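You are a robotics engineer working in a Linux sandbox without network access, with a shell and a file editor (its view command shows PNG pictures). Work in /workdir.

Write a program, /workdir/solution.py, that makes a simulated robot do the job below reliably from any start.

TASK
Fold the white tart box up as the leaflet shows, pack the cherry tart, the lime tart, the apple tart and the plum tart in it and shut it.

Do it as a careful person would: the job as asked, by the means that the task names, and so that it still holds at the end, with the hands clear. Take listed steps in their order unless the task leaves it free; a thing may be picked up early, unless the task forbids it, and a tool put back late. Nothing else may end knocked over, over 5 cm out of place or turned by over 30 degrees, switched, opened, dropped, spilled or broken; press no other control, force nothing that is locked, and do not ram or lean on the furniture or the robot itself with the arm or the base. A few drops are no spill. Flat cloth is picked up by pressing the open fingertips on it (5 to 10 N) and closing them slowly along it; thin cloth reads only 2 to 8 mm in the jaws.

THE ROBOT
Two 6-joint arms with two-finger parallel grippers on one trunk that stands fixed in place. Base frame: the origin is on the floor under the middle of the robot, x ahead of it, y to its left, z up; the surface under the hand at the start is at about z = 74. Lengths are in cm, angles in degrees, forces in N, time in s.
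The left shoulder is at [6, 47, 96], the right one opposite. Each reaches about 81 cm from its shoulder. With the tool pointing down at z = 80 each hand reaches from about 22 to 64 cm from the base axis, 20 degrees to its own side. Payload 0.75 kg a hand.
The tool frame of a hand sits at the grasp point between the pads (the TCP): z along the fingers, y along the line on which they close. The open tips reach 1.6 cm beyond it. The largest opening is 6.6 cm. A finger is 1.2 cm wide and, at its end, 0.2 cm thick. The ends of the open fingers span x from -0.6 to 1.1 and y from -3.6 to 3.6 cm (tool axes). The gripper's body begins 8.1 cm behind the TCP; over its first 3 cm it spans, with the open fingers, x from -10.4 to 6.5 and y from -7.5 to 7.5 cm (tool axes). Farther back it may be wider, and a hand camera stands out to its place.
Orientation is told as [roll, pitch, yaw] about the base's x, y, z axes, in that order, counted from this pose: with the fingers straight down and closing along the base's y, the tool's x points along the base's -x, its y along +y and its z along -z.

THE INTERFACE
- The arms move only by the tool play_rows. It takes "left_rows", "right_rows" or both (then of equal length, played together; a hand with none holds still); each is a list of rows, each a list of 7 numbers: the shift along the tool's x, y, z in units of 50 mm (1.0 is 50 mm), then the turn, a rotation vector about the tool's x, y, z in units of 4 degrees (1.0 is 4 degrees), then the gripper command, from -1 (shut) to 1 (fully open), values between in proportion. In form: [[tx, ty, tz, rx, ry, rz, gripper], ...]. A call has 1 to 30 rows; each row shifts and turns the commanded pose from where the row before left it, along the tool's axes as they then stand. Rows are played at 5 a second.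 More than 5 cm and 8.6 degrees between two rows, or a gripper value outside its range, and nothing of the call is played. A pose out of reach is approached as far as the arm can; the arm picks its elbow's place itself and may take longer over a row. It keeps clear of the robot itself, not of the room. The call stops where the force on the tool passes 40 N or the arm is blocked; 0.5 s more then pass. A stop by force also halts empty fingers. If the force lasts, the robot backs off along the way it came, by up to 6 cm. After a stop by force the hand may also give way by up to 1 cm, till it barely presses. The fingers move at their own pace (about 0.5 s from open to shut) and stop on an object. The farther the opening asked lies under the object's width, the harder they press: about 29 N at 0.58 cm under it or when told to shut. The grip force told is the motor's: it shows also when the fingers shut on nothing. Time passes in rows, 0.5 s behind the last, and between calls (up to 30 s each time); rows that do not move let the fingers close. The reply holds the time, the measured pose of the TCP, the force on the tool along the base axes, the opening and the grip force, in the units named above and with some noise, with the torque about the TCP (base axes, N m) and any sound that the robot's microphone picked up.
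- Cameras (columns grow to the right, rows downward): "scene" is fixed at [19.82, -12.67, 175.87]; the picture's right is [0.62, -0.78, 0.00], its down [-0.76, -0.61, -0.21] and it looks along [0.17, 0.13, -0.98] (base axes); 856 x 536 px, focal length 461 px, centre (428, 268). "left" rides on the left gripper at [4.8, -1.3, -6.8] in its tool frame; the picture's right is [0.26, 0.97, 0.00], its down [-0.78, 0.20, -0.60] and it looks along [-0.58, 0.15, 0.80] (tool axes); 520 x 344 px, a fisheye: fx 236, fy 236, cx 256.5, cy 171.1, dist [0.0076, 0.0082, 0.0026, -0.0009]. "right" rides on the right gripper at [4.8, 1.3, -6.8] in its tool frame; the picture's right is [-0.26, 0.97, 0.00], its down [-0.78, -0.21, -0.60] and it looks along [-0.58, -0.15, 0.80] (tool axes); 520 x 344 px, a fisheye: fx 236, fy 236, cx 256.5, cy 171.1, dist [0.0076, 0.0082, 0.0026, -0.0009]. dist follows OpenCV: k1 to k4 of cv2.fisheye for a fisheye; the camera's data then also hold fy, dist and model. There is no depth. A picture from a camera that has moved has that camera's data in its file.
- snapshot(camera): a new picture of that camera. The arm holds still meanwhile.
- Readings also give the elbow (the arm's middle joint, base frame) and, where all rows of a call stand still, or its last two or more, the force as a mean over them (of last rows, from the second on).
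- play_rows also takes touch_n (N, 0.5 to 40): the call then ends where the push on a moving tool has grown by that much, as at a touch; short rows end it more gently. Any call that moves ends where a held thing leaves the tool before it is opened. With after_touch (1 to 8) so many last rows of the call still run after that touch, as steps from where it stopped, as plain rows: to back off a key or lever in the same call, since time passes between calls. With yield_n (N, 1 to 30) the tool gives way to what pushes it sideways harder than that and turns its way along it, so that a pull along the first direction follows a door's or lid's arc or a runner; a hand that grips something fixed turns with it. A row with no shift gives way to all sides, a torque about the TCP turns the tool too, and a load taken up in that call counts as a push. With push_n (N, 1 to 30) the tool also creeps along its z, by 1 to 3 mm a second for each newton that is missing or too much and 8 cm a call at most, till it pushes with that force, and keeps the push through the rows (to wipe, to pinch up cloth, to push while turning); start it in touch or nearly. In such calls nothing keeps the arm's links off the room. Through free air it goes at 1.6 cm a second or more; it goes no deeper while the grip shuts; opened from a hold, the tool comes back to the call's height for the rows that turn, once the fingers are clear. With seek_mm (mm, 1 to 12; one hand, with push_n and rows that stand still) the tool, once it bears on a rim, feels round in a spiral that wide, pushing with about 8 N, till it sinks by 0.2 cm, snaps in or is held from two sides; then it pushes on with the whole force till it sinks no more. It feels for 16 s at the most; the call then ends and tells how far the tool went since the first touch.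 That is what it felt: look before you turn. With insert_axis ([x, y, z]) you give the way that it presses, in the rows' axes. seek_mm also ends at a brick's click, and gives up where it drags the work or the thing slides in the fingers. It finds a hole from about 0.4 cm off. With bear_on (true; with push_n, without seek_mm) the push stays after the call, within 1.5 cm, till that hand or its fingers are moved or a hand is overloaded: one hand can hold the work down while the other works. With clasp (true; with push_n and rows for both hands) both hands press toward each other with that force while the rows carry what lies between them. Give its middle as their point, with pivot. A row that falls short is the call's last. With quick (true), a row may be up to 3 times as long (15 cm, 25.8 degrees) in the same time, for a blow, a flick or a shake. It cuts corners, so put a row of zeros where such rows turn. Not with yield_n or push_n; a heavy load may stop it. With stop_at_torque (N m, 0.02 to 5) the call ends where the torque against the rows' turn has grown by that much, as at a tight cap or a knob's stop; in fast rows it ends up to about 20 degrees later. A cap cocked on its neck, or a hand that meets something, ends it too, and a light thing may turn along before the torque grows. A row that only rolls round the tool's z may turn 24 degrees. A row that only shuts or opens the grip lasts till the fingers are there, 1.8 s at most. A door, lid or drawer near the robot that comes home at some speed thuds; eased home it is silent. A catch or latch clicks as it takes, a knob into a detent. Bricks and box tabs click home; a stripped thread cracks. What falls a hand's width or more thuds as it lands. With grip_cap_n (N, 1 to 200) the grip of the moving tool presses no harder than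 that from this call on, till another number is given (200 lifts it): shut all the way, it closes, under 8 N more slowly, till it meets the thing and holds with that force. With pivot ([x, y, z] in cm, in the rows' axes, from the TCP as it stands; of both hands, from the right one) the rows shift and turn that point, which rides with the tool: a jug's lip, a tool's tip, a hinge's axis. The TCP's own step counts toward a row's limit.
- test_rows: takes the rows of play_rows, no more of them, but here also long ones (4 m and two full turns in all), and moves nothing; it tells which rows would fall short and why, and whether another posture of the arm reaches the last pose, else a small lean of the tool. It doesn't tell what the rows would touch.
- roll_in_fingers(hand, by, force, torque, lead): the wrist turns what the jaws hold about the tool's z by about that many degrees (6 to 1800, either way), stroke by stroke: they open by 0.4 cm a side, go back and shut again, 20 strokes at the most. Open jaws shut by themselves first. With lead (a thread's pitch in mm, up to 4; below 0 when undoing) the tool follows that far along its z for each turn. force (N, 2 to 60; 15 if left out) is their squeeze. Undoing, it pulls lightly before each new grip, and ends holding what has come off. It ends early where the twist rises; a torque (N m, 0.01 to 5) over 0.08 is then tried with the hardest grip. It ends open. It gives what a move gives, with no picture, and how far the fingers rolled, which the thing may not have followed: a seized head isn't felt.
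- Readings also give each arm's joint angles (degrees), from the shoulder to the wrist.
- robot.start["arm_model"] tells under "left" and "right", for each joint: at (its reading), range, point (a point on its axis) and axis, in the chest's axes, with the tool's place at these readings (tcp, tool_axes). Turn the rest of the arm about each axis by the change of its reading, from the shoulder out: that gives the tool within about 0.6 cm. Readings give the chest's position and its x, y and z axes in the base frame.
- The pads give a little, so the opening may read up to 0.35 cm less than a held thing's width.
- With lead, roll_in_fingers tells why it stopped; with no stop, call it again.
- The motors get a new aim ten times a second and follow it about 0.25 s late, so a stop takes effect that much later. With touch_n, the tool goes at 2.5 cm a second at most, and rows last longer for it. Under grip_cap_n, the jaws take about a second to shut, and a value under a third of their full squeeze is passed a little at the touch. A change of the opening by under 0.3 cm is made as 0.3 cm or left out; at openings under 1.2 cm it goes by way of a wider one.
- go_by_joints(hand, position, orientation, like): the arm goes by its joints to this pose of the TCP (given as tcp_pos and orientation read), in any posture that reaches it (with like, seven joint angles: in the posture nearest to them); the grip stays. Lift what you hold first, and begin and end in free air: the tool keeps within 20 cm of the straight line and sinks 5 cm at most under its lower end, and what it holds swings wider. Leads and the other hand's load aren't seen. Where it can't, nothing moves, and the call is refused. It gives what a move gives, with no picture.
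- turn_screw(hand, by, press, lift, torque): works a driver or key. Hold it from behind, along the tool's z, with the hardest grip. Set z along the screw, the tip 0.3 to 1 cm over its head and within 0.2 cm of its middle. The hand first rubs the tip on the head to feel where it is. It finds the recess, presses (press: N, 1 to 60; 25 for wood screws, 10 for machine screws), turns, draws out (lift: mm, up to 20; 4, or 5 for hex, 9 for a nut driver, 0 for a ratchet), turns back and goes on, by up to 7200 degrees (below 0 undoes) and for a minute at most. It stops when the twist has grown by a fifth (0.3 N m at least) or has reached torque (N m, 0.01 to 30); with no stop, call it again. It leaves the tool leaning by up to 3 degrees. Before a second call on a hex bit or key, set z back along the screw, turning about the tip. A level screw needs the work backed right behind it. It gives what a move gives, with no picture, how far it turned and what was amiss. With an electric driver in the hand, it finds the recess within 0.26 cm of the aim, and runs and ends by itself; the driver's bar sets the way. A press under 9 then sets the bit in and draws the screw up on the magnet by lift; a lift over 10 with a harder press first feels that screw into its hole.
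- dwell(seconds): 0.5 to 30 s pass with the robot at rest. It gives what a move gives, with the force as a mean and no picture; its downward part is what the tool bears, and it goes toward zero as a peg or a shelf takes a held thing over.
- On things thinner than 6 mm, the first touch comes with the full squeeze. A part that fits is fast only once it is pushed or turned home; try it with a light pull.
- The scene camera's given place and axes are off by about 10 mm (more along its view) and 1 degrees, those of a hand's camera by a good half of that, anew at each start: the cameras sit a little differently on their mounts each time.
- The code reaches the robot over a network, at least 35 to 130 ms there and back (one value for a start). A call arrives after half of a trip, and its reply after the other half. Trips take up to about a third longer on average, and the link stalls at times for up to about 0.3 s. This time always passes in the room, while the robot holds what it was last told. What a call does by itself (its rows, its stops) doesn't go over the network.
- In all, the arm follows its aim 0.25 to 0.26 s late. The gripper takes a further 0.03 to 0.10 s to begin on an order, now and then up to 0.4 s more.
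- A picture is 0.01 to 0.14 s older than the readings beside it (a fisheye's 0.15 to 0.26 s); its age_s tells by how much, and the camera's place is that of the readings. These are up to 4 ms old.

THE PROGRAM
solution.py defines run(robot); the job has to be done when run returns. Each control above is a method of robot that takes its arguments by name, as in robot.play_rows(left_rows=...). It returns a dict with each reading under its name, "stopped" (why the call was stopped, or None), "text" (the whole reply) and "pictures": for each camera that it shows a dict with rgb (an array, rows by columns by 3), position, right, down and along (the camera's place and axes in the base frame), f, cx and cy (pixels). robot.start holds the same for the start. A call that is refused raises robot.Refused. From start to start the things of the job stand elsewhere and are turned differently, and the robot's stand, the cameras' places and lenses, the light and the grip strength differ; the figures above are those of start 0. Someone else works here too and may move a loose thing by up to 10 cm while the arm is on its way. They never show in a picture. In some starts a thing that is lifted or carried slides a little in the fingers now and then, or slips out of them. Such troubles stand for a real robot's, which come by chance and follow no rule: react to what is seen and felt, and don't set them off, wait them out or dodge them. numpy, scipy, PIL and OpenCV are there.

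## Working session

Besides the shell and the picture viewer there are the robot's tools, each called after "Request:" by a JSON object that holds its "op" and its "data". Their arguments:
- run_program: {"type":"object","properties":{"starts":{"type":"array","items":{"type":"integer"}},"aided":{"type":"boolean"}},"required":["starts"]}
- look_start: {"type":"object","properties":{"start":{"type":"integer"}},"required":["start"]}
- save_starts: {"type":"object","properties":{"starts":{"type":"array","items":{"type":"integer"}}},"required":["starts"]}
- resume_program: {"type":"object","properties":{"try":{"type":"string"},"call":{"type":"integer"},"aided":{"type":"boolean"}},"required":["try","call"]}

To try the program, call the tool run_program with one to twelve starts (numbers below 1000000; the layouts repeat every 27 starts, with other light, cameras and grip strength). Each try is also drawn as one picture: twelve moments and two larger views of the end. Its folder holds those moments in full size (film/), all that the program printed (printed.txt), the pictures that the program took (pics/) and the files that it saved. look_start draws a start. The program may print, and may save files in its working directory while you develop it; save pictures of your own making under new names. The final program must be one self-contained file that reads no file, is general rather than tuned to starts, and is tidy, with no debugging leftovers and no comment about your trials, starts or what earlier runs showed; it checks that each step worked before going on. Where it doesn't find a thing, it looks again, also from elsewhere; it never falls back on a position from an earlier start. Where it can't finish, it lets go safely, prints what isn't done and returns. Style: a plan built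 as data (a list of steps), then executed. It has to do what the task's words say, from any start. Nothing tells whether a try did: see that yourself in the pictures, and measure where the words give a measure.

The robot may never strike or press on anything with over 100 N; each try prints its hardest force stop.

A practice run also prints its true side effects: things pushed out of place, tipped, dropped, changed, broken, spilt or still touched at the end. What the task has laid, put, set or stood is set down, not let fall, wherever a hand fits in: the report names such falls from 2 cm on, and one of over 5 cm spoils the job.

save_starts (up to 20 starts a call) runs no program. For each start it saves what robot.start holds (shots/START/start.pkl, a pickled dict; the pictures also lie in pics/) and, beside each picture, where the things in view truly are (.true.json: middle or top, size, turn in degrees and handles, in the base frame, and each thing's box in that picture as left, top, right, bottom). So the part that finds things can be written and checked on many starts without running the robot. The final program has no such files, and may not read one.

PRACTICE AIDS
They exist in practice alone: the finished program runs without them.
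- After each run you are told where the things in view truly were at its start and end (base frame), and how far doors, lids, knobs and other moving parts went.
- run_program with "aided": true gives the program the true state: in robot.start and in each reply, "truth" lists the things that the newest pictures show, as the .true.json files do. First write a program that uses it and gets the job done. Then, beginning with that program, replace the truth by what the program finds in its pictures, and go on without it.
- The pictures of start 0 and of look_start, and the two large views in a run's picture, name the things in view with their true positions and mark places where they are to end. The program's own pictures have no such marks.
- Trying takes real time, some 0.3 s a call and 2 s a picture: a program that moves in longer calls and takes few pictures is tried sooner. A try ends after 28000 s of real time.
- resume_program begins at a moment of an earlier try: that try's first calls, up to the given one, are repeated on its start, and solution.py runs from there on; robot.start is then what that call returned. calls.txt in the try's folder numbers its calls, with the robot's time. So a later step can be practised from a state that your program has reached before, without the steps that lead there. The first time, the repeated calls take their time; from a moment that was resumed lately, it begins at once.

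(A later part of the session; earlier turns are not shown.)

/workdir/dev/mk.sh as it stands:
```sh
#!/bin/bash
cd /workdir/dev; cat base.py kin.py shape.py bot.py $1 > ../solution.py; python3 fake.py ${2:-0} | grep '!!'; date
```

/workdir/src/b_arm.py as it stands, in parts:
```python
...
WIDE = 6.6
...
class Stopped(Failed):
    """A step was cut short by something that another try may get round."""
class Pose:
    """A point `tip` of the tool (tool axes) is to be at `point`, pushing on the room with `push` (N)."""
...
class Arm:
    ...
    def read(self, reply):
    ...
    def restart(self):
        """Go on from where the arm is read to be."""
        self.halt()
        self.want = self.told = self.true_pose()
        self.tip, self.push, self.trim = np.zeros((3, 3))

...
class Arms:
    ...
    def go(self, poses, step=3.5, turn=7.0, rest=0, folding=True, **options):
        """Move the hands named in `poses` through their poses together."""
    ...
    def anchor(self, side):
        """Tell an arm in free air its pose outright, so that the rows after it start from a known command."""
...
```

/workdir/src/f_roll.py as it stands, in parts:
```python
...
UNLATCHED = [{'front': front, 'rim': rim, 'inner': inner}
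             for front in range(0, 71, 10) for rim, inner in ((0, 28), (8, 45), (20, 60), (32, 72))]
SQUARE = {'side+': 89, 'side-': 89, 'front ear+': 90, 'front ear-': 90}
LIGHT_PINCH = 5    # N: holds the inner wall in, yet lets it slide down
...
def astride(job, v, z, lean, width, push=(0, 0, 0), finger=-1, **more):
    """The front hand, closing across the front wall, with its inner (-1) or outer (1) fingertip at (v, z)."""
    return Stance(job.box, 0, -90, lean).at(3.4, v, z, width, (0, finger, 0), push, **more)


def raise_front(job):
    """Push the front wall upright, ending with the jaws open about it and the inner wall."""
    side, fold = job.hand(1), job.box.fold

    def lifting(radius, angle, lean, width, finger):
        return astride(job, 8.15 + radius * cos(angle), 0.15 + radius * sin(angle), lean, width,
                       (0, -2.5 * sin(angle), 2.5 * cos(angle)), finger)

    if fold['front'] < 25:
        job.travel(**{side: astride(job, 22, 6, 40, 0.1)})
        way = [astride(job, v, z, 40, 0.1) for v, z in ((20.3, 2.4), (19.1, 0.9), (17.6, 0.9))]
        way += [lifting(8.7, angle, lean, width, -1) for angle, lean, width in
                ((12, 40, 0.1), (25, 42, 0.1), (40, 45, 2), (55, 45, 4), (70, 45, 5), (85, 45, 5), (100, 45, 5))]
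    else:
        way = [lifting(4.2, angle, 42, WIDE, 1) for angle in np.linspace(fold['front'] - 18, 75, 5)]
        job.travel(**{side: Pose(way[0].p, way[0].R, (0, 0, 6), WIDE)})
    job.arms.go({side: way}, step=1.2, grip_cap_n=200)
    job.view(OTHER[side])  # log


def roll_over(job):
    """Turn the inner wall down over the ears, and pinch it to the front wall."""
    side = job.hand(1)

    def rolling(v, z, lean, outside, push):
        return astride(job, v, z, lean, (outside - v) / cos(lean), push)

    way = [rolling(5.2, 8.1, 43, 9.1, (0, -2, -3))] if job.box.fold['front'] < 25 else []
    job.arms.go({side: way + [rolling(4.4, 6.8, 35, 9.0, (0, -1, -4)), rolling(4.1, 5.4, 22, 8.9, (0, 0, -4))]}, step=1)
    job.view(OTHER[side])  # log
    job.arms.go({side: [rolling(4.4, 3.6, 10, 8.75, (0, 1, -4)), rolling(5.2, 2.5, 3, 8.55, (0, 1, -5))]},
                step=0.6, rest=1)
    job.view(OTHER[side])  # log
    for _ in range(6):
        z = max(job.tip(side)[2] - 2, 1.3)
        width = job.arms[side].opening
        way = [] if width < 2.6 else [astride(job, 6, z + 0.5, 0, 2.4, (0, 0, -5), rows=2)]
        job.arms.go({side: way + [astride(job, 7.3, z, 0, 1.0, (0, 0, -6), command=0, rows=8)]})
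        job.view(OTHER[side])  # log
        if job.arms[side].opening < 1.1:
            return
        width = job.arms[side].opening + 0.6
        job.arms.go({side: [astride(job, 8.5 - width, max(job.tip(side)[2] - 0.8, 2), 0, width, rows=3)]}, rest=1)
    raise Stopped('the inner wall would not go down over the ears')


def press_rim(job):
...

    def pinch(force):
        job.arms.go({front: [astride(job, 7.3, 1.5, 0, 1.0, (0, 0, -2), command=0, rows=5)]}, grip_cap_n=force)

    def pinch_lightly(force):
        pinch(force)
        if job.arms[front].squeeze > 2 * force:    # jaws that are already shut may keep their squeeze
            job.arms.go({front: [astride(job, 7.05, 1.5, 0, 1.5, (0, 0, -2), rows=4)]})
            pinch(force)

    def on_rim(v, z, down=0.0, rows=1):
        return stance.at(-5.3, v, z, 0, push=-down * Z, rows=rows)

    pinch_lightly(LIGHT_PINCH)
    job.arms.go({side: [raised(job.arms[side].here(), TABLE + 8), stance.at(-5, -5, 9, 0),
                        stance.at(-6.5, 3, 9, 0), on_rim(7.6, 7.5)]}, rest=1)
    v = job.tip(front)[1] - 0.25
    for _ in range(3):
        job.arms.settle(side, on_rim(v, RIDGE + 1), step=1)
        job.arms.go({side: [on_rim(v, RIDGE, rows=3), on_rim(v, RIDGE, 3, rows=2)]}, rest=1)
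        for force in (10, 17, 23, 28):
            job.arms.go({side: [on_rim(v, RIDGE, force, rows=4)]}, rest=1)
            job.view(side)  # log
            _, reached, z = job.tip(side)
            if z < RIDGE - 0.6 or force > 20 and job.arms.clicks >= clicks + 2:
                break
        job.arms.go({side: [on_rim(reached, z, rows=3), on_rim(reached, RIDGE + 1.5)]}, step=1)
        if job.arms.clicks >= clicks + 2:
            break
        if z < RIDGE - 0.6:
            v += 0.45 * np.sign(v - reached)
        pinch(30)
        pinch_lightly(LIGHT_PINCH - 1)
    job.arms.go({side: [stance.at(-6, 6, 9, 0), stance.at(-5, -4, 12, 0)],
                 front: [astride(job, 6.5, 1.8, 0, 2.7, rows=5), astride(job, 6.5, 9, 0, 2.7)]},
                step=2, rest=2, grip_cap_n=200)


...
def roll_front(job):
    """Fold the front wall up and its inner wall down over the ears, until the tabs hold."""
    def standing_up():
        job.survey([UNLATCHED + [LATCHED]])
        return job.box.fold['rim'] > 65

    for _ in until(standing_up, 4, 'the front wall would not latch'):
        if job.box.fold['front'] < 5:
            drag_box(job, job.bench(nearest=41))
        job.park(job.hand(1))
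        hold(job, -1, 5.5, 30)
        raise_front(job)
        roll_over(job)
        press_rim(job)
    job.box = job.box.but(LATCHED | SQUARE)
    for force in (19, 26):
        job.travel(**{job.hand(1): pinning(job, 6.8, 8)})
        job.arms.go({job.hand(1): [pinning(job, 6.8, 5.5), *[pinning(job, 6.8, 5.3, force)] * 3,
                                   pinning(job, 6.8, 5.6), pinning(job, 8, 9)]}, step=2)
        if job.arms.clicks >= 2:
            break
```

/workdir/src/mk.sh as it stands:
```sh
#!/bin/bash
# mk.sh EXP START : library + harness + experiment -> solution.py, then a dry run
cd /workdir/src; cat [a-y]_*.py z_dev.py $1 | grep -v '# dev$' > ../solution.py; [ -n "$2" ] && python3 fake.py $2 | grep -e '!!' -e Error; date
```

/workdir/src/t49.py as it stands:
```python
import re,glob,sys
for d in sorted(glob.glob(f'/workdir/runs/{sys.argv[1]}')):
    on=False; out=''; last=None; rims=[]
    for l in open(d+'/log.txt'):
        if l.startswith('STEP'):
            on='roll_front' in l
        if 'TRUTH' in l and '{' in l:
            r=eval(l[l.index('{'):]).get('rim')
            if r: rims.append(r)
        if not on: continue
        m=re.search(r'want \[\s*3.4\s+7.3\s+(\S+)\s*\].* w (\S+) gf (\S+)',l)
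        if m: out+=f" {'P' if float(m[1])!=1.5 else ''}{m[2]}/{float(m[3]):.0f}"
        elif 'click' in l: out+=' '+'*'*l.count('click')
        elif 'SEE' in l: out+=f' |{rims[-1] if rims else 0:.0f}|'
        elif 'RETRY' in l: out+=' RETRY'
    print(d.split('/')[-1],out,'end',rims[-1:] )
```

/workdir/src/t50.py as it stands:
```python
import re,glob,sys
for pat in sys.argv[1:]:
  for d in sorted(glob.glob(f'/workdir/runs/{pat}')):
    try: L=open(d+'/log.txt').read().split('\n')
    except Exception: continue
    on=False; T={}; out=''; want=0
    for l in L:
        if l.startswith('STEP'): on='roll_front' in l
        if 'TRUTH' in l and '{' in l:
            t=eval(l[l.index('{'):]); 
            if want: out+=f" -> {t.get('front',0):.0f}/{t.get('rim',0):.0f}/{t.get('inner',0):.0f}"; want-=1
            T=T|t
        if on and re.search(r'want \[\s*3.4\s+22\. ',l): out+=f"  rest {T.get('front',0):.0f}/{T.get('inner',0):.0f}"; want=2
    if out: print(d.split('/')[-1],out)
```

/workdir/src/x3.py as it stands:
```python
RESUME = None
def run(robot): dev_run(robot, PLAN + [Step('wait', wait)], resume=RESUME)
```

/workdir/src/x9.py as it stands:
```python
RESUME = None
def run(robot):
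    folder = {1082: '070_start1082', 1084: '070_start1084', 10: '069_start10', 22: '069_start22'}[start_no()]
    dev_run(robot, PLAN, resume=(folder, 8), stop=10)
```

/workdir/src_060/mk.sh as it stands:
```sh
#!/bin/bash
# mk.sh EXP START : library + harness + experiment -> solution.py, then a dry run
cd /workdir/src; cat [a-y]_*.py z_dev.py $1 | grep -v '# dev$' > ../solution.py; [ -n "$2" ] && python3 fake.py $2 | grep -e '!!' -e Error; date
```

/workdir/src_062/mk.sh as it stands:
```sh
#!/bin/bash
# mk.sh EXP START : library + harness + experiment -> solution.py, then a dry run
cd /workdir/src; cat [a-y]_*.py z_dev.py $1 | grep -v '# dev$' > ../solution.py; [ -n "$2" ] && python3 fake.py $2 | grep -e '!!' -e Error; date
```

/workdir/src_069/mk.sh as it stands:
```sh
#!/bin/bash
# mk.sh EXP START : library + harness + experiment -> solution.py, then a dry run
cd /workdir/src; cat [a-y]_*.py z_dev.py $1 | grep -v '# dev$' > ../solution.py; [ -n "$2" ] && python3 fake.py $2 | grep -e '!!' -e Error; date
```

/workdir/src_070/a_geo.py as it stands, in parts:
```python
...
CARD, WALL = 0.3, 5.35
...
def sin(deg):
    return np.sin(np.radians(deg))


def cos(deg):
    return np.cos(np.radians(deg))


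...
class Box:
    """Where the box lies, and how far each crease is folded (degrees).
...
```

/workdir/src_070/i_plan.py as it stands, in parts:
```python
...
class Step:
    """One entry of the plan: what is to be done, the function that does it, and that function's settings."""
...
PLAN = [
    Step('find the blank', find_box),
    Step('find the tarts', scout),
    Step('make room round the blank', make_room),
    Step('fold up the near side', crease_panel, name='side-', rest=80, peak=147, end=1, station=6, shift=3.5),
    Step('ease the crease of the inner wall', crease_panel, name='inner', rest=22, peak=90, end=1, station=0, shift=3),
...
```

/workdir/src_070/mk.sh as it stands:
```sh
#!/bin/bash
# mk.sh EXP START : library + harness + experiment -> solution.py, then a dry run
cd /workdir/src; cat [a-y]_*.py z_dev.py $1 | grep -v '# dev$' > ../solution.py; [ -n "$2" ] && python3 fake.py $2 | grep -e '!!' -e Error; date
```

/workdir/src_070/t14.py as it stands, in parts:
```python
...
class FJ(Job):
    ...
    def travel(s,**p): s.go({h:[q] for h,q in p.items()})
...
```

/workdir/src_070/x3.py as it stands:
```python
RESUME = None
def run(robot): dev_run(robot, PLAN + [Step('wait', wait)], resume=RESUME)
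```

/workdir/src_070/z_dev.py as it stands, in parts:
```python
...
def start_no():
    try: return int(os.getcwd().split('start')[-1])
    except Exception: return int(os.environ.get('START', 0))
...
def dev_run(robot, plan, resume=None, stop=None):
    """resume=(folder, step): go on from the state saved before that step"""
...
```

```bash
cd /workdir/src && python3 - <<'E'
p='f_roll.py'; s=open(p).read()
def rep(a,b):
    global s
    assert s.count(a)==1,a
    s=s.replace(a,b)
rep("""for rim, inner in ((0, 28), (8, 45), (20, 60), (32, 72))]""",
    """for rim, inner in ((0, 28), (8, 45), (20, 60), (32, 72), (0, 64), (0, 84))]""")
rep("""        job.travel(**{side: astride(job, 22, 6, 40, 0.1)})
        way = [astride(job, v, z, 40, 0.1) for v, z in ((20.3, 2.4), (19.1, 0.9), (17.6, 0.9))]
        way += [lifting(8.7, angle, lean, width, -1) for angle, lean, width in
                ((12, 40, 0.1), (25, 42, 0.1), (40, 45, 2), (55, 45, 4), (70, 45, 5), (85, 45, 5), (100, 45, 5))]
""","""        near = np.interp(fold['inner'], (35, 85), (7.3, 5.9))    # farther out, only the inner wall would fold
        job.travel(**{side: astride(job, 22, 6, 40, 0.1)})
        way = [astride(job, v, z, 40, 0.1) for v, z in ((20.3, 2.4), (19.1, 0.9), (8.8 + near, 0.9))]
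        way += [lifting(near + share * (8.7 - near), angle, lean, width, -1) for share, angle, lean, width in
                ((0.1, 14, 40, 0.1), (0, 25, 42, 0.1), (0, 40, 45, 2), (0.05, 55, 45, 4), (0.25, 70, 45, 5),
                 (0.6, 85, 45, 5), (1, 100, 45, 5))]
""")
rep("""        if job.arms[side].opening < 1.1:
            return
""","""        if job.arms[side].opening < 0.5:
            raise Stopped('the front wall is not in the jaws')
        if job.arms[side].opening < 1.1:
            return
""")
a=s.index("    def pinch(force):"); b=s.index("    def on_rim(")
s=s[:a]+'''    def pinch_lightly():
        apart = astride(job, 7.0, 1.5, 0, 1.6, (0, 0, -2), rows=4)
        shut = astride(job, 7.3, 1.5, 0, 1.0, (0, 0, -2), command=0, rows=6)
        for first in (200, 200, LIGHT_PINCH):    # the full squeeze brings the inner wall over its slots
            job.arms.go({front: [apart, shut]}, rest=1, grip_cap_n=first)
            job.arms.go({front: [shut]}, grip_cap_n=LIGHT_PINCH)
            if job.arms[front].squeeze < 12:
                return

'''+s[b:]
rep("    pinch_lightly(LIGHT_PINCH)\n","    pinch_lightly()\n")
rep("        pinch(30)\n        pinch_lightly(LIGHT_PINCH - 1)\n","        pinch_lightly()\n")
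rep("for force in (19, 26):","for force in (25, 28):")
open(p,'w').write(s)
E
sed -n '/^def press_rim/,/^def pinning/p' f_roll.py; ./mk.sh x3.py 15; ./mk.sh x9.py
```

```text
def press_rim(job):
    """While the front hand lightly pinches the wall, press on its rim with the other till both tabs have clicked."""
    front, side, stance, clicks = job.hand(1), job.hand(-1), Stance(job.box, 120, 30, 35), job.arms.clicks

    def pinch_lightly():
        apart = astride(job, 7.0, 1.5, 0, 1.6, (0, 0, -2), rows=4)
        shut = astride(job, 7.3, 1.5, 0, 1.0, (0, 0, -2), command=0, rows=6)
        for first in (200, 200, LIGHT_PINCH):    # the full squeeze brings the inner wall over its slots
            job.arms.go({front: [apart, shut]}, rest=1, grip_cap_n=first)
            job.arms.go({front: [shut]}, grip_cap_n=LIGHT_PINCH)
            if job.arms[front].squeeze < 12:
                return

    def on_rim(v, z, down=0.0, rows=1):
        return stance.at(-5.3, v, z, 0, push=-down * Z, rows=rows)

    pinch_lightly()
    job.arms.go({side: [raised(job.arms[side].here(), TABLE + 8), stance.at(-5, -5, 9, 0),
                        stance.at(-6.5, 3, 9, 0), on_rim(7.6, 7.5)]}, rest=1)
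    v = job.tip(front)[1] - 0.25
    for _ in range(3):
        job.arms.settle(side, on_rim(v, RIDGE + 1), step=1)
        job.arms.go({side: [on_rim(v, RIDGE, rows=3), on_rim(v, RIDGE, 3, rows=2)]}, rest=1)
        for force in (10, 17, 23, 28):
            job.arms.go({side: [on_rim(v, RIDGE, force, rows=4)]}, rest=1)
            job.view(side)  # log
            _, reached, z = job.tip(side)
            if z < RIDGE - 0.6 or force > 20 and job.arms.clicks >= clicks + 2:
                break
        job.arms.go({side: [on_rim(reached, z, rows=3), on_rim(reached, RIDGE + 1.5)]}, step=1)
        if job.arms.clicks >= clicks + 2:
            break
        if z < RIDGE - 0.6:
            v += 0.45 * np.sign(v - reached)
        pinch_lightly()
    job.arms.go({side: [stance.at(-6, 6, 9, 0), stance.at(-5, -4, 12, 0)],
                 front: [astride(job, 6.5, 1.8, 0, 2.7, rows=5), astride(job, 6.5, 9, 0, 2.7)]},
                step=2, rest=2, grip_cap_n=200)


def pinning(job, v, z, down=0.0):
!! sim time 1024.4000000000012
!! rows 519 717c4c720d9066d4db076e167e459eb9
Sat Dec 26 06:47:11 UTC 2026
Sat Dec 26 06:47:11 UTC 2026
```

Request:
{"op": "resume_program", "data": {"try": "070_start1082", "call": 335, "aided": true}}

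```text
start 1082: the program ran to its end; ended at 549 s after 36 calls; force stops 0; side effects: none; picture: runs/079_start1082/film.png
truly, at the start (base frame, cm): white tart box middle [48.3, 7.0, 74.1], turned 149.0 degrees; cherry tart middle [48.7, 32.5, 74.9], turned 16.0 degrees; white tart box inside top [48.2, 6.9, 74.3], turned 149.0 degrees; lime tart middle [35.6, -31.1, 74.9], turned 121.0 degrees; apple tart middle [61.1, 36.8, 74.9], turned 121.0 degrees; plum tart middle [62.8, -27.5, 74.9], turned -142.0 degrees; white tart box right side middle [39.1, 12.5, 74.1], turned to -0.0 degrees (shut 90.0, open 0.0); white tart box right front ear middle [44.6, 21.7, 74.1], turned to -0.0 degrees (shut 90.0, open 0.0); white tart box right back ear middle [33.6, 3.3, 74.1], turned to 0.0 degrees (shut 90.0, open 0.0); white tart box front wall middle [53.8, 16.2, 74.1], turned to -0.0 degrees (shut 90.0, open 0.0); white tart box wall top middle [55.3, 18.7, 74.1], turned to -0.0 degrees (shut 90.0, open 0.0); white tart box right lid wing middle [29.1, -6.3, 74.1], turned to 0.0 degrees (shut 90.0, open 0.0); white tart box inner wall middle [56.7, 21.1, 74.1], turned to -0.0 degrees (shut 90.0, open 0.0); white tart box lid middle [37.6, -11.0, 74.1], turned to 0.0 degrees (shut 90.0, open 0.0); white tart box back wall middle [42.8, -2.2, 74.1], turned to -0.0 degrees (shut 90.0, open 0.0); white tart box lid flap middle [32.6, -19.3, 74.1], turned to 0.0 degrees (shut 90.0, open 0.0)
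truly, at the end (base frame, cm): white tart box middle [41.4, 1.7, 74.1], turned 180.0 degrees; cherry tart middle [48.7, 32.5, 74.9], turned 16.0 degrees; white tart box inside top [41.4, 1.5, 74.3], turned 180.0 degrees; lime tart middle [56.4, -32.6, 74.9], turned 106.0 degrees; apple tart middle [61.1, 36.8, 74.9], turned 121.0 degrees; plum tart middle [62.8, -27.5, 74.9], turned -142.0 degrees; white tart box wall top middle [41.4, 9.5, 79.3], turned to 88.6 degrees (shut 90.0, open 0.0); white tart box front wall middle [41.4, 9.9, 76.7], turned to 89.4 degrees (shut 90.0, open 0.0); white tart box inner wall middle [41.4, 9.2, 76.8], turned to 90.6 degrees (shut 90.0, open 0.0); white tart box right front ear middle [36.2, 9.6, 76.7], turned to 89.6 degrees (shut 90.0, open 0.0); white tart box right back ear middle [36.0, -5.9, 76.7], turned to 93.6 degrees (shut 90.0, open 0.0); white tart box left back ear middle [46.6, -6.0, 76.7], turned to 92.8 degrees (shut 90.0, open 0.0); white tart box back wall middle [41.3, -9.0, 74.1], turned to 0.0 degrees (shut 90.0, open 0.0); white tart box right side middle [33.2, 1.7, 76.7], turned to 89.3 degrees (shut 90.0, open 0.0); white tart box lid middle [41.2, -19.2, 74.1], turned to -0.0 degrees (shut 90.0, open 0.0); white tart box left side middle [49.5, 1.6, 76.7], turned to 89.3 degrees (shut 90.0, open 0.0)
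truly, parts that move: white tart box right side turns from 90 (shut) to 0 (open) degrees: -0 at the start, -0 to 89.3 on the way, 89.3 at the end; white tart box right front ear turns from 90 (shut) to 0 (open) degrees: -0 at the start, -0 to 102.6 on the way, 89.6 at the end; white tart box right back ear turns from 90 (shut) to 0 (open) degrees: 0 at the start, 0 to 93.6 on the way, 93.6 at the end; white tart box front wall turns from 90 (shut) to 0 (open) degrees: -0 at the start, -0 to 90.6 on the way, 89.4 at the end; white tart box wall top turns from 90 (shut) to 0 (open) degrees: -0 at the start, -0 to 88.6 on the way, 88.6 at the end; white tart box right lid wing turns from 90 (shut) to 0 (open) degrees: 0 at the start, 0 to 0.4 on the way, 0.4 at the end; white tart box inner wall turns from 90 (shut) to 0 (open) degrees: -0 at the start, -0 to 122.5 on the way, 90.6 at the end; white tart box lid turns from 90 (shut) to 0 (open) degrees: 0 at the start, -0.1 to 0 on the way, -0 at the end
```

Request:
{"op": "resume_program", "data": {"try": "070_start1084", "call": 272, "aided": true}}

```text
start 1084: the program ran to its end; ended at 457 s after 39 calls; force stops 0; side effects: none; picture: runs/080_start1084/film.png
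truly, at the start (base frame, cm): white tart box middle [43.7, -1.0, 74.1], turned 159.0 degrees; cherry tart middle [36.4, 21.4, 74.9], turned 28.0 degrees; white tart box inside top [43.6, -1.2, 74.3], turned 159.0 degrees; lime tart middle [37.1, -41.4, 74.9], turned -41.0 degrees; apple tart middle [61.9, 27.5, 74.9], turned 132.0 degrees; plum tart middle [54.0, -35.3, 74.9], turned 133.0 degrees; white tart box right front ear middle [37.5, 12.8, 74.1], turned to -0.0 degrees (shut 90.0, open 0.0); white tart box right side middle [33.7, 2.8, 74.1], turned to -0.0 degrees (shut 90.0, open 0.0); white tart box lid middle [36.3, -20.6, 74.1], turned to 0.0 degrees (shut 90.0, open 0.0); white tart box front wall middle [47.5, 9.0, 74.1], turned to -0.0 degrees (shut 90.0, open 0.0); white tart box left lid wing middle [45.2, -24.3, 74.1], turned to 0.0 degrees (shut 90.0, open 0.0); white tart box back wall middle [39.9, -11.0, 74.1], turned to -0.0 degrees (shut 90.0, open 0.0); white tart box wall top middle [48.5, 11.7, 74.1], turned to -0.0 degrees (shut 90.0, open 0.0); white tart box right lid wing middle [27.1, -17.5, 74.1], turned to 0.0 degrees (shut 90.0, open 0.0); white tart box lid flap middle [32.8, -29.7, 74.1], turned to 0.0 degrees (shut 90.0, open 0.0); white tart box inner wall middle [49.5, 14.4, 74.1], turned to -0.0 degrees (shut 90.0, open 0.0)
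truly, at the end (base frame, cm): white tart box middle [41.6, 1.7, 74.2], turned -179.0 degrees; cherry tart middle [40.4, 29.5, 74.9], turned 42.0 degrees; white tart box inside top [41.7, 1.5, 74.3], turned -179.0 degrees; lime tart middle [37.1, -41.4, 74.9], turned -41.0 degrees; apple tart middle [61.9, 27.5, 74.9], turned 132.0 degrees; plum tart middle [54.0, -35.3, 74.9], turned 133.0 degrees; white tart box wall top middle [41.5, 9.5, 79.3], turned to 88.4 degrees (shut 90.0, open 0.0); white tart box front wall middle [41.5, 9.8, 76.7], turned to 89.4 degrees (shut 90.0, open 0.0); white tart box inner wall middle [41.5, 9.1, 76.8], turned to 90.8 degrees (shut 90.0, open 0.0); white tart box right front ear middle [36.3, 9.4, 76.7], turned to 89.6 degrees (shut 90.0, open 0.0); white tart box right back ear middle [36.4, -6.1, 76.7], turned to 93.4 degrees (shut 90.0, open 0.0); white tart box left back ear middle [47.1, -6.0, 76.7], turned to 92.0 degrees (shut 90.0, open 0.0); white tart box back wall middle [41.8, -9.1, 74.2], turned to -0.0 degrees (shut 90.0, open 0.0); white tart box right side middle [33.5, 1.5, 76.7], turned to 89.2 degrees (shut 90.0, open 0.0); white tart box lid middle [42.0, -19.3, 74.1], turned to 0.0 degrees (shut 90.0, open 0.0); white tart box left side middle [49.8, 1.8, 76.7], turned to 89.2 degrees (shut 90.0, open 0.0)
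truly, parts that move: white tart box right front ear turns from 90 (shut) to 0 (open) degrees: -0 at the start, -0 to 97.5 on the way, 89.6 at the end; white tart box right side turns from 90 (shut) to 0 (open) degrees: -0 at the start, -0 to 89.2 on the way, 89.2 at the end; white tart box lid turns from 90 (shut) to 0 (open) degrees: 0 at the start, -0.3 to 0 on the way, 0 at the end; white tart box front wall turns from 90 (shut) to 0 (open) degrees: -0 at the start, -0 to 90.6 on the way, 89.4 at the end; white tart box left lid wing turns from 90 (shut) to 0 (open) degrees: 0 at the start, 0 to 0.3 on the way, 0.3 at the end; white tart box back wall turns from 90 (shut) to 0 (open) degrees: -0 at the start, -0 to 0.3 on the way, -0 at the end; white tart box wall top turns from 90 (shut) to 0 (open) degrees: -0 at the start, -0 to 88.4 on the way, 88.4 at the end; white tart box right lid wing turns from 90 (shut) to 0 (open) degrees: 0 at the start, 0 to 0.4 on the way, 0.4 at the end
```

```bash
cd /workdir/src && sed -i 's/3.4\\s+22\\. /3.4\\s+22\\. /' t50.py; python3 t49.py '079_*'; python3 t49.py '080_*'; python3 t50.py '079*' '080*'; tail -3 ../runs/077_start1082/calls.txt; tail -8 ../runs/077_start1082/log.txt | cut -c1-150
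```

```text
079_start1082  |0| P0.83/22 0.8/34 0.87/7 ** |78| end [88.6]
080_start1084  |0| P0.9/23 0.82/34 0.9/7 ** |79| end [88.4]
079_start1082   rest 0/36 -> 72/8/62 -> 88/12/92
080_start1084   rest 0/33 -> 78/6/52 -> 86/12/91
412 621.6 s go_by_joints
413 625.5 s play_rows
414 626.3 s go_by_joints
EXP direct 0.18/33 0.18/33
[408] t=614 l want [3.4  6.95 1.5 ] off [ 0.07  0.31 -0.15] r [-0.  -0.2 -0.3] F [ 1. -0.  0.] T [-0.01  0.04 -0.05] w 1.68 gf 0.1
[409] t=616 l want [3.4 7.3 1.5] off [ 0.03  0.29 -0.13] r [-0.1 -0.  -0.3] F [ 1.  0. -1.] T [-0.11  0.09 -0.04] w 0.18 gf 33.6
[410] t=617 l want [3.4 7.3 1.5] off [ 0.02  0.29 -0.13] r [-0.  -0.  -0.3] F [ 0.  0. -0.] T [-0.03  0.04 -0.03] w 0.18 gf 33.0
EXP direct- 0.18/34 0.18/33
FAILED done
[411] t=621 l want [ 3.85  7.8  13.  ] off [ 0.02  0.25 -0.52] r [ 0.1  0.2 -0.3] F [-0. -1. -3.] T [-0.04 -0.04 -0.06] w 1.39 gf 0.1
[413] t=626 r want [ 0.45 -7.87 13.  ] off [-0.08 -0.07 -0.21] r [-0.4  0.1 -0.2] F [ 1.  1. -4.] T [ 0.04 -0.07  0.04] w 2.11 gf 0.0
```

```bash
cd /workdir/src && cat > x11.py <<'E'
def fresh(job):
    for side, arm in job.arms.arm.items():
        arm.read(job.robot.start); arm.restart(); arm.width = max(arm.opening, .2); job.arms.anchor(side)
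def run(robot):
    folder = {1082: '070_start1082', 1084: '070_start1084'}[start_no()]
    if robot.start['clock'] > 600: extra = [Step('x', fresh)]
    else: extra = [Step('x', crease_panel, name='inner', rest=42, peak=112, end=1, station=0, shift=3), Step('x', drag_box, bench=Box(41, 2, 180))]
    plan = PLAN[:8] + extra + PLAN[8:10]
    dev_run(robot, plan, resume=(folder, 8))
E
./mk.sh x11.py
```

```text
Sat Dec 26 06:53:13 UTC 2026
```

Request:
{"op": "resume_program", "data": {"try": "070_start1082", "call": 335, "aided": true}}

```text
start 1082: the program ran to its end; ended at 602 s after 60 calls; force stops 4, the hardest at 47 N; side effects: none; picture: runs/081_start1082/film.png
truly, at the start (base frame, cm): white tart box middle [48.3, 7.0, 74.1], turned 149.0 degrees; cherry tart middle [48.7, 32.5, 74.9], turned 16.0 degrees; white tart box inside top [48.2, 6.9, 74.3], turned 149.0 degrees; lime tart middle [35.6, -31.1, 74.9], turned 121.0 degrees; apple tart middle [61.1, 36.8, 74.9], turned 121.0 degrees; plum tart middle [62.8, -27.5, 74.9], turned -142.0 degrees; white tart box right side middle [39.1, 12.5, 74.1], turned to -0.0 degrees (shut 90.0, open 0.0); white tart box right front ear middle [44.6, 21.7, 74.1], turned to -0.0 degrees (shut 90.0, open 0.0); white tart box right back ear middle [33.6, 3.3, 74.1], turned to 0.0 degrees (shut 90.0, open 0.0); white tart box front wall middle [53.8, 16.2, 74.1], turned to -0.0 degrees (shut 90.0, open 0.0); white tart box wall top middle [55.3, 18.7, 74.1], turned to -0.0 degrees (shut 90.0, open 0.0); white tart box right lid wing middle [29.1, -6.3, 74.1], turned to 0.0 degrees (shut 90.0, open 0.0); white tart box inner wall middle [56.7, 21.1, 74.1], turned to -0.0 degrees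 (shut 90.0, open 0.0); white tart box lid middle [37.6, -11.0, 74.1], turned to 0.0 degrees (shut 90.0, open 0.0); white tart box back wall middle [42.8, -2.2, 74.1], turned to -0.0 degrees (shut 90.0, open 0.0); white tart box lid flap middle [32.6, -19.3, 74.1], turned to 0.0 degrees (shut 90.0, open 0.0)
truly, at the end (base frame, cm): white tart box middle [41.2, 2.6, 74.1], turned -120.0 degrees; cherry tart middle [48.7, 32.5, 74.9], turned 16.0 degrees; white tart box inside top [41.4, 2.5, 74.3], turned -120.0 degrees; lime tart middle [56.4, -32.6, 74.9], turned 106.0 degrees; apple tart middle [61.1, 36.8, 74.9], turned 121.0 degrees; plum tart middle [62.8, -27.5, 74.9], turned -142.0 degrees; white tart box left front ear middle [37.0, 11.6, 77.1], turned to 83.4 degrees (shut 90.0, open 0.0); white tart box left side middle [45.5, 10.0, 76.7], turned to 82.4 degrees (shut 90.0, open 0.0); white tart box right back ear middle [44.7, -6.7, 77.5], turned to 92.7 degrees (shut 90.0, open 0.0); white tart box front wall middle [32.0, 8.0, 74.2], turned to 0.3 degrees (shut 90.0, open 0.0); white tart box right side middle [36.7, -5.2, 76.6], turned to 69.9 degrees (shut 90.0, open 0.0); white tart box inner wall middle [27.8, 10.5, 76.1], turned to 48.2 degrees (shut 90.0, open 0.0); white tart box wall top middle [29.5, 9.5, 74.2], turned to 0.8 degrees (shut 90.0, open 0.0); white tart box right front ear middle [31.5, 1.0, 77.5], turned to 93.5 degrees (shut 90.0, open 0.0); white tart box left back ear middle [50.8, 3.6, 77.1], turned to 91.9 degrees (shut 90.0, open 0.0); white tart box right lid wing middle [54.7, -16.4, 74.2], turned to 0.7 degrees (shut 90.0, open 0.0)
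truly, parts that move: white tart box right side turns from 90 (shut) to 0 (open) degrees: -0 at the start, -0 to 81 on the way, 69.9 at the end; white tart box right front ear turns from 90 (shut) to 0 (open) degrees: -0 at the start, -0 to 119.6 on the way, 93.5 at the end; white tart box right back ear turns from 90 (shut) to 0 (open) degrees: 0 at the start, 0 to 93.6 on the way, 92.7 at the end; white tart box front wall turns from 90 (shut) to 0 (open) degrees: -0 at the start, -0.1 to 0.4 on the way, 0.3 at the end; white tart box wall top turns from 90 (shut) to 0 (open) degrees: -0 at the start, -0 to 10.8 on the way, 0.8 at the end; white tart box right lid wing turns from 90 (shut) to 0 (open) degrees: 0 at the start, 0 to 0.7 on the way, 0.7 at the end; white tart box inner wall turns from 90 (shut) to 0 (open) degrees: -0 at the start, -0 to 102.9 on the way, 48.2 at the end; white tart box lid turns from 90 (shut) to 0 (open) degrees: 0 at the start, -0.1 to 0.1 on the way, 0 at the end
Trying again to x: a pose is out of reach
Trying again to x: stopped in row 3 (left hand): the force on the tool passed its limit at 44 N (the readings are from after the stop); the commanded pose is now the measured one
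Trying again to x: stopped in row 4 (left hand): the force on the tool passed its limit at 44 N (the readings are from after the stop); the commanded pose is now the measured one
Trying again to x: stopped in row 9 (right hand): the force on the tool passed its limit at 40 N (the readings are from after the stop); the commanded pose is now the measured one
Trying again to x: a pose is out of reach
FAILED stopped in row 3 (left hand): the force on the tool passed its limit at 47 N (the readings are from after the stop); the commanded pose is now the measured one
```

Request:
{"op": "resume_program", "data": {"try": "077_start1082", "call": 414, "aided": true}}

```text
start 1082: the program ran to its end; ended at 880 s after 126 calls; force stops 0; side effects: none; picture: runs/082_start1082/film.png
truly, at the start (base frame, cm): white tart box middle [48.3, 7.0, 74.1], turned 149.0 degrees; cherry tart middle [48.7, 32.5, 74.9], turned 16.0 degrees; white tart box inside top [48.2, 6.9, 74.3], turned 149.0 degrees; lime tart middle [35.6, -31.1, 74.9], turned 121.0 degrees; apple tart middle [61.1, 36.8, 74.9], turned 121.0 degrees; plum tart middle [62.8, -27.5, 74.9], turned -142.0 degrees; white tart box right side middle [39.1, 12.5, 74.1], turned to -0.0 degrees (shut 90.0, open 0.0); white tart box right front ear middle [44.6, 21.7, 74.1], turned to -0.0 degrees (shut 90.0, open 0.0); white tart box right back ear middle [33.6, 3.3, 74.1], turned to 0.0 degrees (shut 90.0, open 0.0); white tart box front wall middle [53.8, 16.2, 74.1], turned to -0.0 degrees (shut 90.0, open 0.0); white tart box wall top middle [55.3, 18.7, 74.1], turned to -0.0 degrees (shut 90.0, open 0.0); white tart box right lid wing middle [29.1, -6.3, 74.1], turned to 0.0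 degrees (shut 90.0, open 0.0); white tart box inner wall middle [56.7, 21.1, 74.1], turned to -0.0 degrees (shut 90.0, open 0.0); white tart box lid middle [37.6, -11.0, 74.1], turned to 0.0 degrees (shut 90.0, open 0.0); white tart box back wall middle [42.8, -2.2, 74.1], turned to -0.0 degrees (shut 90.0, open 0.0); white tart box lid flap middle [32.6, -19.3, 74.1], turned to 0.0 degrees (shut 90.0, open 0.0)
truly, at the end (base frame, cm): white tart box middle [41.4, 2.2, 74.1], turned -180.0 degrees; cherry tart middle [48.7, 32.5, 74.9], turned 16.0 degrees; white tart box inside top [41.4, 2.0, 74.3], turned -180.0 degrees; lime tart middle [56.4, -32.6, 74.9], turned 106.0 degrees; apple tart middle [61.1, 36.8, 74.9], turned 121.0 degrees; plum tart middle [62.8, -27.5, 74.9], turned -142.0 degrees; white tart box left front ear middle [47.0, 10.1, 77.1], turned to 89.5 degrees (shut 90.0, open 0.0); white tart box left back ear middle [47.1, -5.5, 77.1], turned to 92.4 degrees (shut 90.0, open 0.0); white tart box right back ear middle [35.7, -5.5, 77.1], turned to 93.2 degrees (shut 90.0, open 0.0); white tart box inner wall middle [41.4, 16.1, 77.2], turned to 83.7 degrees (shut 90.0, open 0.0); white tart box back wall middle [41.5, -8.5, 74.2], turned to 0.0 degrees (shut 90.0, open 0.0); white tart box front wall middle [41.4, 12.9, 74.4], turned to 5.3 degrees (shut 90.0, open 0.0); white tart box left side middle [49.9, 2.3, 76.7], turned to 82.3 degrees (shut 90.0, open 0.0); white tart box right front ear middle [35.7, 9.8, 77.1], turned to 93.7 degrees (shut 90.0, open 0.0); white tart box wall top middle [41.4, 15.8, 74.7], turned to 0.9 degrees (shut 90.0, open 0.0); white tart box right side middle [32.9, 2.2, 76.7], turned to 80.6 degrees (shut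 90.0, open 0.0)
truly, parts that move: white tart box right side turns from 90 (shut) to 0 (open) degrees: -0 at the start, -0 to 81 on the way, 80.6 at the end; white tart box right front ear turns from 90 (shut) to 0 (open) degrees: -0 at the start, -0 to 94.1 on the way, 93.7 at the end; white tart box right back ear turns from 90 (shut) to 0 (open) degrees: 0 at the start, 0 to 93.6 on the way, 93.2 at the end; white tart box front wall turns from 90 (shut) to 0 (open) degrees: -0 at the start, -0 to 24.7 on the way, 5.3 at the end; white tart box wall top turns from 90 (shut) to 0 (open) degrees: -0 at the start, -1.1 to 11.3 on the way, 0.9 at the end; white tart box right lid wing turns from 90 (shut) to 0 (open) degrees: 0 at the start, 0 to 0.4 on the way, 0.3 at the end; white tart box inner wall turns from 90 (shut) to 0 (open) degrees: -0 at the start, -0 to 154.9 on the way, 83.7 at the end; white tart box lid turns from 90 (shut) to 0 (open) degrees: 0 at the start, -0.2 to 0.3 on the way, -0.1 at the end
Trying again to roll the front wall over the ears: the front wall is not in the jaws
Trying again to roll the front wall over the ears: the front wall is not in the jaws
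Trying again to roll the front wall over the ears: the front wall is not in the jaws
Trying again to roll the front wall over the ears: the front wall is not in the jaws
Trying again to roll the front wall over the ears: the front wall is not in the jaws
FAILED the front wall is not in the jaws
```

```bash
cd /workdir/src && python3 t49.py '08[12]_*'; python3 t50.py '081*' '082*'; grep -h "SEE\|RETRY\|FAILED" ../runs/082*/log.txt | cut -c1-120
```

```text
081_start1082  end [1.1]
082_start1082  |-1| P0.18/33 RETRY |1| P0.18/33 RETRY |1| P0.18/33 RETRY |1| P0.18/33 RETRY |1| |1| P0.18/33 RETRY |1| P0.18/33 end [1.3]
082_start1082   rest 6/83 -> 14/4/123 -> 4/5/141  rest 6/84 -> 15/4/120 -> 6/6/145  rest 6/84 -> 9/0/110 -> 6/0/84  rest 6/84 -> 15/4/121 -> 4/5/137  rest 6/84 -> 8/0/93 -> 5/0/84  rest 5/84 -> 8/0/105 -> 5/0/84
   SEE [40.91  1.34  0.57] {'front': 9.0, 'rim': 4.7, 'inner': 74.1, 'side+': 81.5, 'front ear+': 94.5, 'back ear+': 92.
   RETRY the front wall is not in the jaws
   SEE [40.98  1.27  0.65] {'front': 10.2, 'rim': 5.7, 'inner': 73.9, 'side+': 82.4, 'front ear+': 94.6, 'back ear+': 92
   RETRY the front wall is not in the jaws
   SEE [41.07  1.15  0.81] {'front': 3.6, 'rim': 22.3, 'inner': 64.8, 'side+': 82.1, 'front ear+': 94.4, 'back ear+': 92
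   RETRY the front wall is not in the jaws
   SEE [41.18  1.02  0.77] {'front': 10.1, 'rim': 5.6, 'inner': 73.7, 'side+': 82.3, 'front ear+': 94.4, 'back ear+': 92
   RETRY the front wall is not in the jaws
   SEE [41.26  0.88  0.91] {'front': 3.5, 'rim': 22.2, 'inner': 64.8, 'side+': 82.0, 'front ear+': 94.4, 'back ear+': 92
   SEE [41.1   2.24  0.32] {'front': 3.0, 'rim': 21.9, 'inner': 64.9, 'side+': 82.1, 'front ear+': 94.4, 'back ear+': 92
   RETRY the front wall is not in the jaws
   SEE [41.09  2.14  0.41] {'front': 9.6, 'rim': 5.7, 'inner': 73.7, 'side+': 82.4, 'front ear+': 94.5, 'back ear+': 92.
FAILED the front wall is not in the jaws
```

```bash
cd /workdir/src && sed -i "s/, Step('x', drag_box, bench=Box(41, 2, 180))\]/]/" x11.py && ./mk.sh x11.py
```

```text
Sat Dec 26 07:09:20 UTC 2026
```

Request:
{"op": "resume_program", "data": {"try": "070_start1082", "call": 335, "aided": true}}

```text
start 1082: the program ran to its end; ended at 768 s after 147 calls; force stops 0; side effects: none; picture: runs/083_start1082/film.png
truly, at the start (base frame, cm): white tart box middle [48.3, 7.0, 74.1], turned 149.0 degrees; cherry tart middle [48.7, 32.5, 74.9], turned 16.0 degrees; white tart box inside top [48.2, 6.9, 74.3], turned 149.0 degrees; lime tart middle [35.6, -31.1, 74.9], turned 121.0 degrees; apple tart middle [61.1, 36.8, 74.9], turned 121.0 degrees; plum tart middle [62.8, -27.5, 74.9], turned -142.0 degrees; white tart box right side middle [39.1, 12.5, 74.1], turned to -0.0 degrees (shut 90.0, open 0.0); white tart box right front ear middle [44.6, 21.7, 74.1], turned to -0.0 degrees (shut 90.0, open 0.0); white tart box right back ear middle [33.6, 3.3, 74.1], turned to 0.0 degrees (shut 90.0, open 0.0); white tart box front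 wall middle [53.8, 16.2, 74.1], turned to -0.0 degrees (shut 90.0, open 0.0); white tart box wall top middle [55.3, 18.7, 74.1], turned to -0.0 degrees (shut 90.0, open 0.0); white tart box right lid wing middle [29.1, -6.3, 74.1], turned to 0.0 degrees (shut 90.0, open 0.0); white tart box inner wall middle [56.7, 21.1, 74.1], turned to -0.0 degrees (shut 90.0, open 0.0); white tart box lid middle [37.6, -11.0, 74.1], turned to 0.0 degrees (shut 90.0, open 0.0); white tart box back wall middle [42.8, -2.2, 74.1], turned to -0.0 degrees (shut 90.0, open 0.0); white tart box lid flap middle [32.6, -19.3, 74.1], turned to 0.0 degrees (shut 90.0, open 0.0)
truly, at the end (base frame, cm): white tart box middle [41.9, 1.6, 74.1], turned 180.0 degrees; cherry tart middle [48.7, 32.5, 74.9], turned 16.0 degrees; white tart box inside top [41.9, 1.4, 74.3], turned 180.0 degrees; lime tart middle [56.4, -32.6, 74.9], turned 106.0 degrees; apple tart middle [61.1, 36.8, 74.9], turned 121.0 degrees; plum tart middle [62.8, -27.5, 74.9], turned -142.0 degrees; white tart box left front ear middle [47.5, 9.4, 77.1], turned to 90.1 degrees (shut 90.0, open 0.0); white tart box left back ear middle [47.6, -6.2, 77.1], turned to 92.4 degrees (shut 90.0, open 0.0); white tart box right back ear middle [36.2, -6.1, 77.1], turned to 93.1 degrees (shut 90.0, open 0.0); white tart box inner wall middle [42.0, 15.9, 77.1], turned to 75.5 degrees (shut 90.0, open 0.0); white tart box back wall middle [41.9, -9.2, 74.2], turned to 0.0 degrees (shut 90.0, open 0.0); white tart box front wall middle [42.0, 12.3, 74.4], turned to 4.6 degrees (shut 90.0, open 0.0); white tart box left side middle [50.4, 1.5, 76.7], turned to 82.3 degrees (shut 90.0, open 0.0); white tart box right front ear middle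 [36.3, 9.2, 77.1], turned to 93.7 degrees (shut 90.0, open 0.0); white tart box wall top middle [42.0, 15.2, 74.6], turned to 0.6 degrees (shut 90.0, open 0.0); white tart box right side middle [33.4, 1.6, 76.7], turned to 80.6 degrees (shut 90.0, open 0.0)
truly, parts that move: white tart box right side turns from 90 (shut) to 0 (open) degrees: -0 at the start, -0 to 81 on the way, 80.6 at the end; white tart box right front ear turns from 90 (shut) to 0 (open) degrees: -0 at the start, -0 to 94.1 on the way, 93.7 at the end; white tart box right back ear turns from 90 (shut) to 0 (open) degrees: 0 at the start, 0 to 93.6 on the way, 93.1 at the end; white tart box front wall turns from 90 (shut) to 0 (open) degrees: -0 at the start, -0.1 to 16 on the way, 4.6 at the end; white tart box wall top turns from 90 (shut) to 0 (open) degrees: -0 at the start, -0 to 10.6 on the way, 0.6 at the end; white tart box right lid wing turns from 90 (shut) to 0 (open) degrees: 0 at the start, 0 to 0.4 on the way, 0.3 at the end; white tart box inner wall turns from 90 (shut) to 0 (open) degrees: -0 at the start, -0 to 145.5 on the way, 75.5 at the end; white tart box lid turns from 90 (shut) to 0 (open) degrees: 0 at the start, -0.2 to 0 on the way, -0.1 at the end
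Trying again to roll the front wall over the ears: the front wall is not in the jaws
Trying again to roll the front wall over the ears: the front wall is not in the jaws
Trying again to roll the front wall over the ears: the front wall is not in the jaws
Trying again to roll the front wall over the ears: the front wall is not in the jaws
Trying again to roll the front wall over the ears: the front wall is not in the jaws
FAILED the front wall is not in the jaws
```

```bash
cd /workdir/src && python3 t49.py '083_*'; python3 t50.py '083*'; grep -h "SEE\|RETRY\|FAILED" ../runs/083*/log.txt | cut -c1-120
```

```text
083_start1082  |1| |1| P0.18/33 RETRY |1| P0.18/33 RETRY |1| P0.18/33 RETRY |5| P0.18/33 RETRY |5| P0.18/33 RETRY |5| P0.18/33 end [5.3]
083_start1082   rest 0/51 -> 16/10/116 -> 4/9/146  rest 3/74 -> 5/0/88 -> 5/0/74  rest 5/74 -> 12/6/120 -> 2/5/136  rest 3/76 -> 5/0/91 -> 5/0/76  rest 5/75 -> 5/0/83 -> 5/0/76  rest 5/76 -> 5/0/90 -> 5/0/76
   SEE [39.53  2.89  0.3 ] {'inner': 36.8, 'side+': 82.3, 'front ear+': 94.4, 'back ear+': 92.9, 'side-': 80.7, 'front e
   SEE [39.47  2.79  0.45] {'inner': 36.6, 'side+': 83.0, 'front ear+': 94.5, 'back ear+': 93.0, 'side-': 80.9, 'front e
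   SEE [39.54  2.56  1.52] {'inner': 51.9, 'side+': 83.1, 'front ear+': 93.7, 'back ear+': 93.0, 'side-': 80.9, 'front e
   SEE [39.61  2.67  1.42] {'rim': 7.0, 'inner': 45.5, 'side+': 82.2, 'front ear+': 94.0, 'back ear+': 92.9, 'side-': 80
   SEE [41.2   1.8   0.11] {'rim': 6.5, 'inner': 45.4, 'side+': 82.1, 'front ear+': 94.1, 'back ear+': 93.0, 'side-': 81
   RETRY the front wall is not in the jaws
   SEE [41.33  1.92  0.08] {'front': 1.2, 'rim': 17.2, 'inner': 59.0, 'side+': 82.1, 'front ear+': 94.2, 'back ear+': 93
   RETRY the front wall is not in the jaws
   SEE [41.45  1.87  0.09] {'front': 2.5, 'rim': 17.2, 'inner': 58.7, 'side+': 82.2, 'front ear+': 94.3, 'back ear+': 93
   RETRY the front wall is not in the jaws
   SEE [41.52  1.72  0.09] {'front': 1.1, 'rim': 17.8, 'inner': 59.3, 'side+': 82.2, 'front ear+': 94.4, 'back ear+': 93
   RETRY the front wall is not in the jaws
   SEE [41.54  1.54  0.08] {'front': 2.4, 'rim': 17.8, 'inner': 59.2, 'side+': 82.2, 'front ear+': 94.4, 'back ear+': 93
   RETRY the front wall is not in the jaws
   SEE [41.57  1.49  0.14] {'front': 2.3, 'rim': 18.0, 'inner': 59.4, 'side+': 82.3, 'front ear+': 94.2, 'back ear+': 93
FAILED the front wall is not in the jaws
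```

```bash
cd /workdir/src && python3 - <<'E'
p='f_roll.py'; s=open(p).read()
a=s.index("    def lifting(radius"); b=s.index("    job.arms.go({side: way}, step=1.2")
s=s[:a]+'''    def lifting(radius, angle, lean, width, finger, inward=0.0):
        out, along = np.array([[0, cos(angle), sin(angle)], [0, -sin(angle), cos(angle)]])
        _, v, z = radius * out + [0, 8.15, CARD / 2]
        return astride(job, v, z, lean, width, 2.5 * along - inward * out, finger)

    if fold['front'] < 25:    # bear on the inner wall close to its crease: farther out it would fold by itself
        job.travel(**{side: astride(job, 22, 6, 40, 0.1)})
        way = [astride(job, v, z, 40, 0.1) for v, z in ((20.3, 2.4), (19.1, 0.9), (15.5, 0.7))]
        way += [lifting(6, angle, 40, 0.1, -1, 3) for angle in (5, 12, 22, 34, 47)]
        way += [lifting(radius, angle, 45, width, -1, inward) for radius, angle, width, inward in
                ((6, 64, 1.5, 3), (6.1, 81, 2.5, 2), (7.4, 92, 3.8, 0), (8.7, 100, 5, 0))]
    else:
        way = [lifting(4.2, angle, 42, WIDE, 1) for angle in np.linspace(fold['front'] - 18, 75, 5)]
        job.travel(**{side: Pose(way[0].p, way[0].R, (0, 0, 6), WIDE)})
'''+s[b:]
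s=s.replace("job.arms.go({side: way}, step=1.2, grip_cap_n=200)","job.arms.go({side: way}, step=1, grip_cap_n=200)")
s=s.replace("(32, 72), (0, 64), (0, 84))]","(32, 72), (0, 78))]")
open(p,'w').write(s)
E
./mk.sh x3.py 15; ./mk.sh x11.py
```

```text
!! sim time 1025.8000000000013
!! rows 519 be4259a89812f7f42ff120e0178c4a4b
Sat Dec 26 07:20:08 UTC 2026
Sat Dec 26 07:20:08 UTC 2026
```

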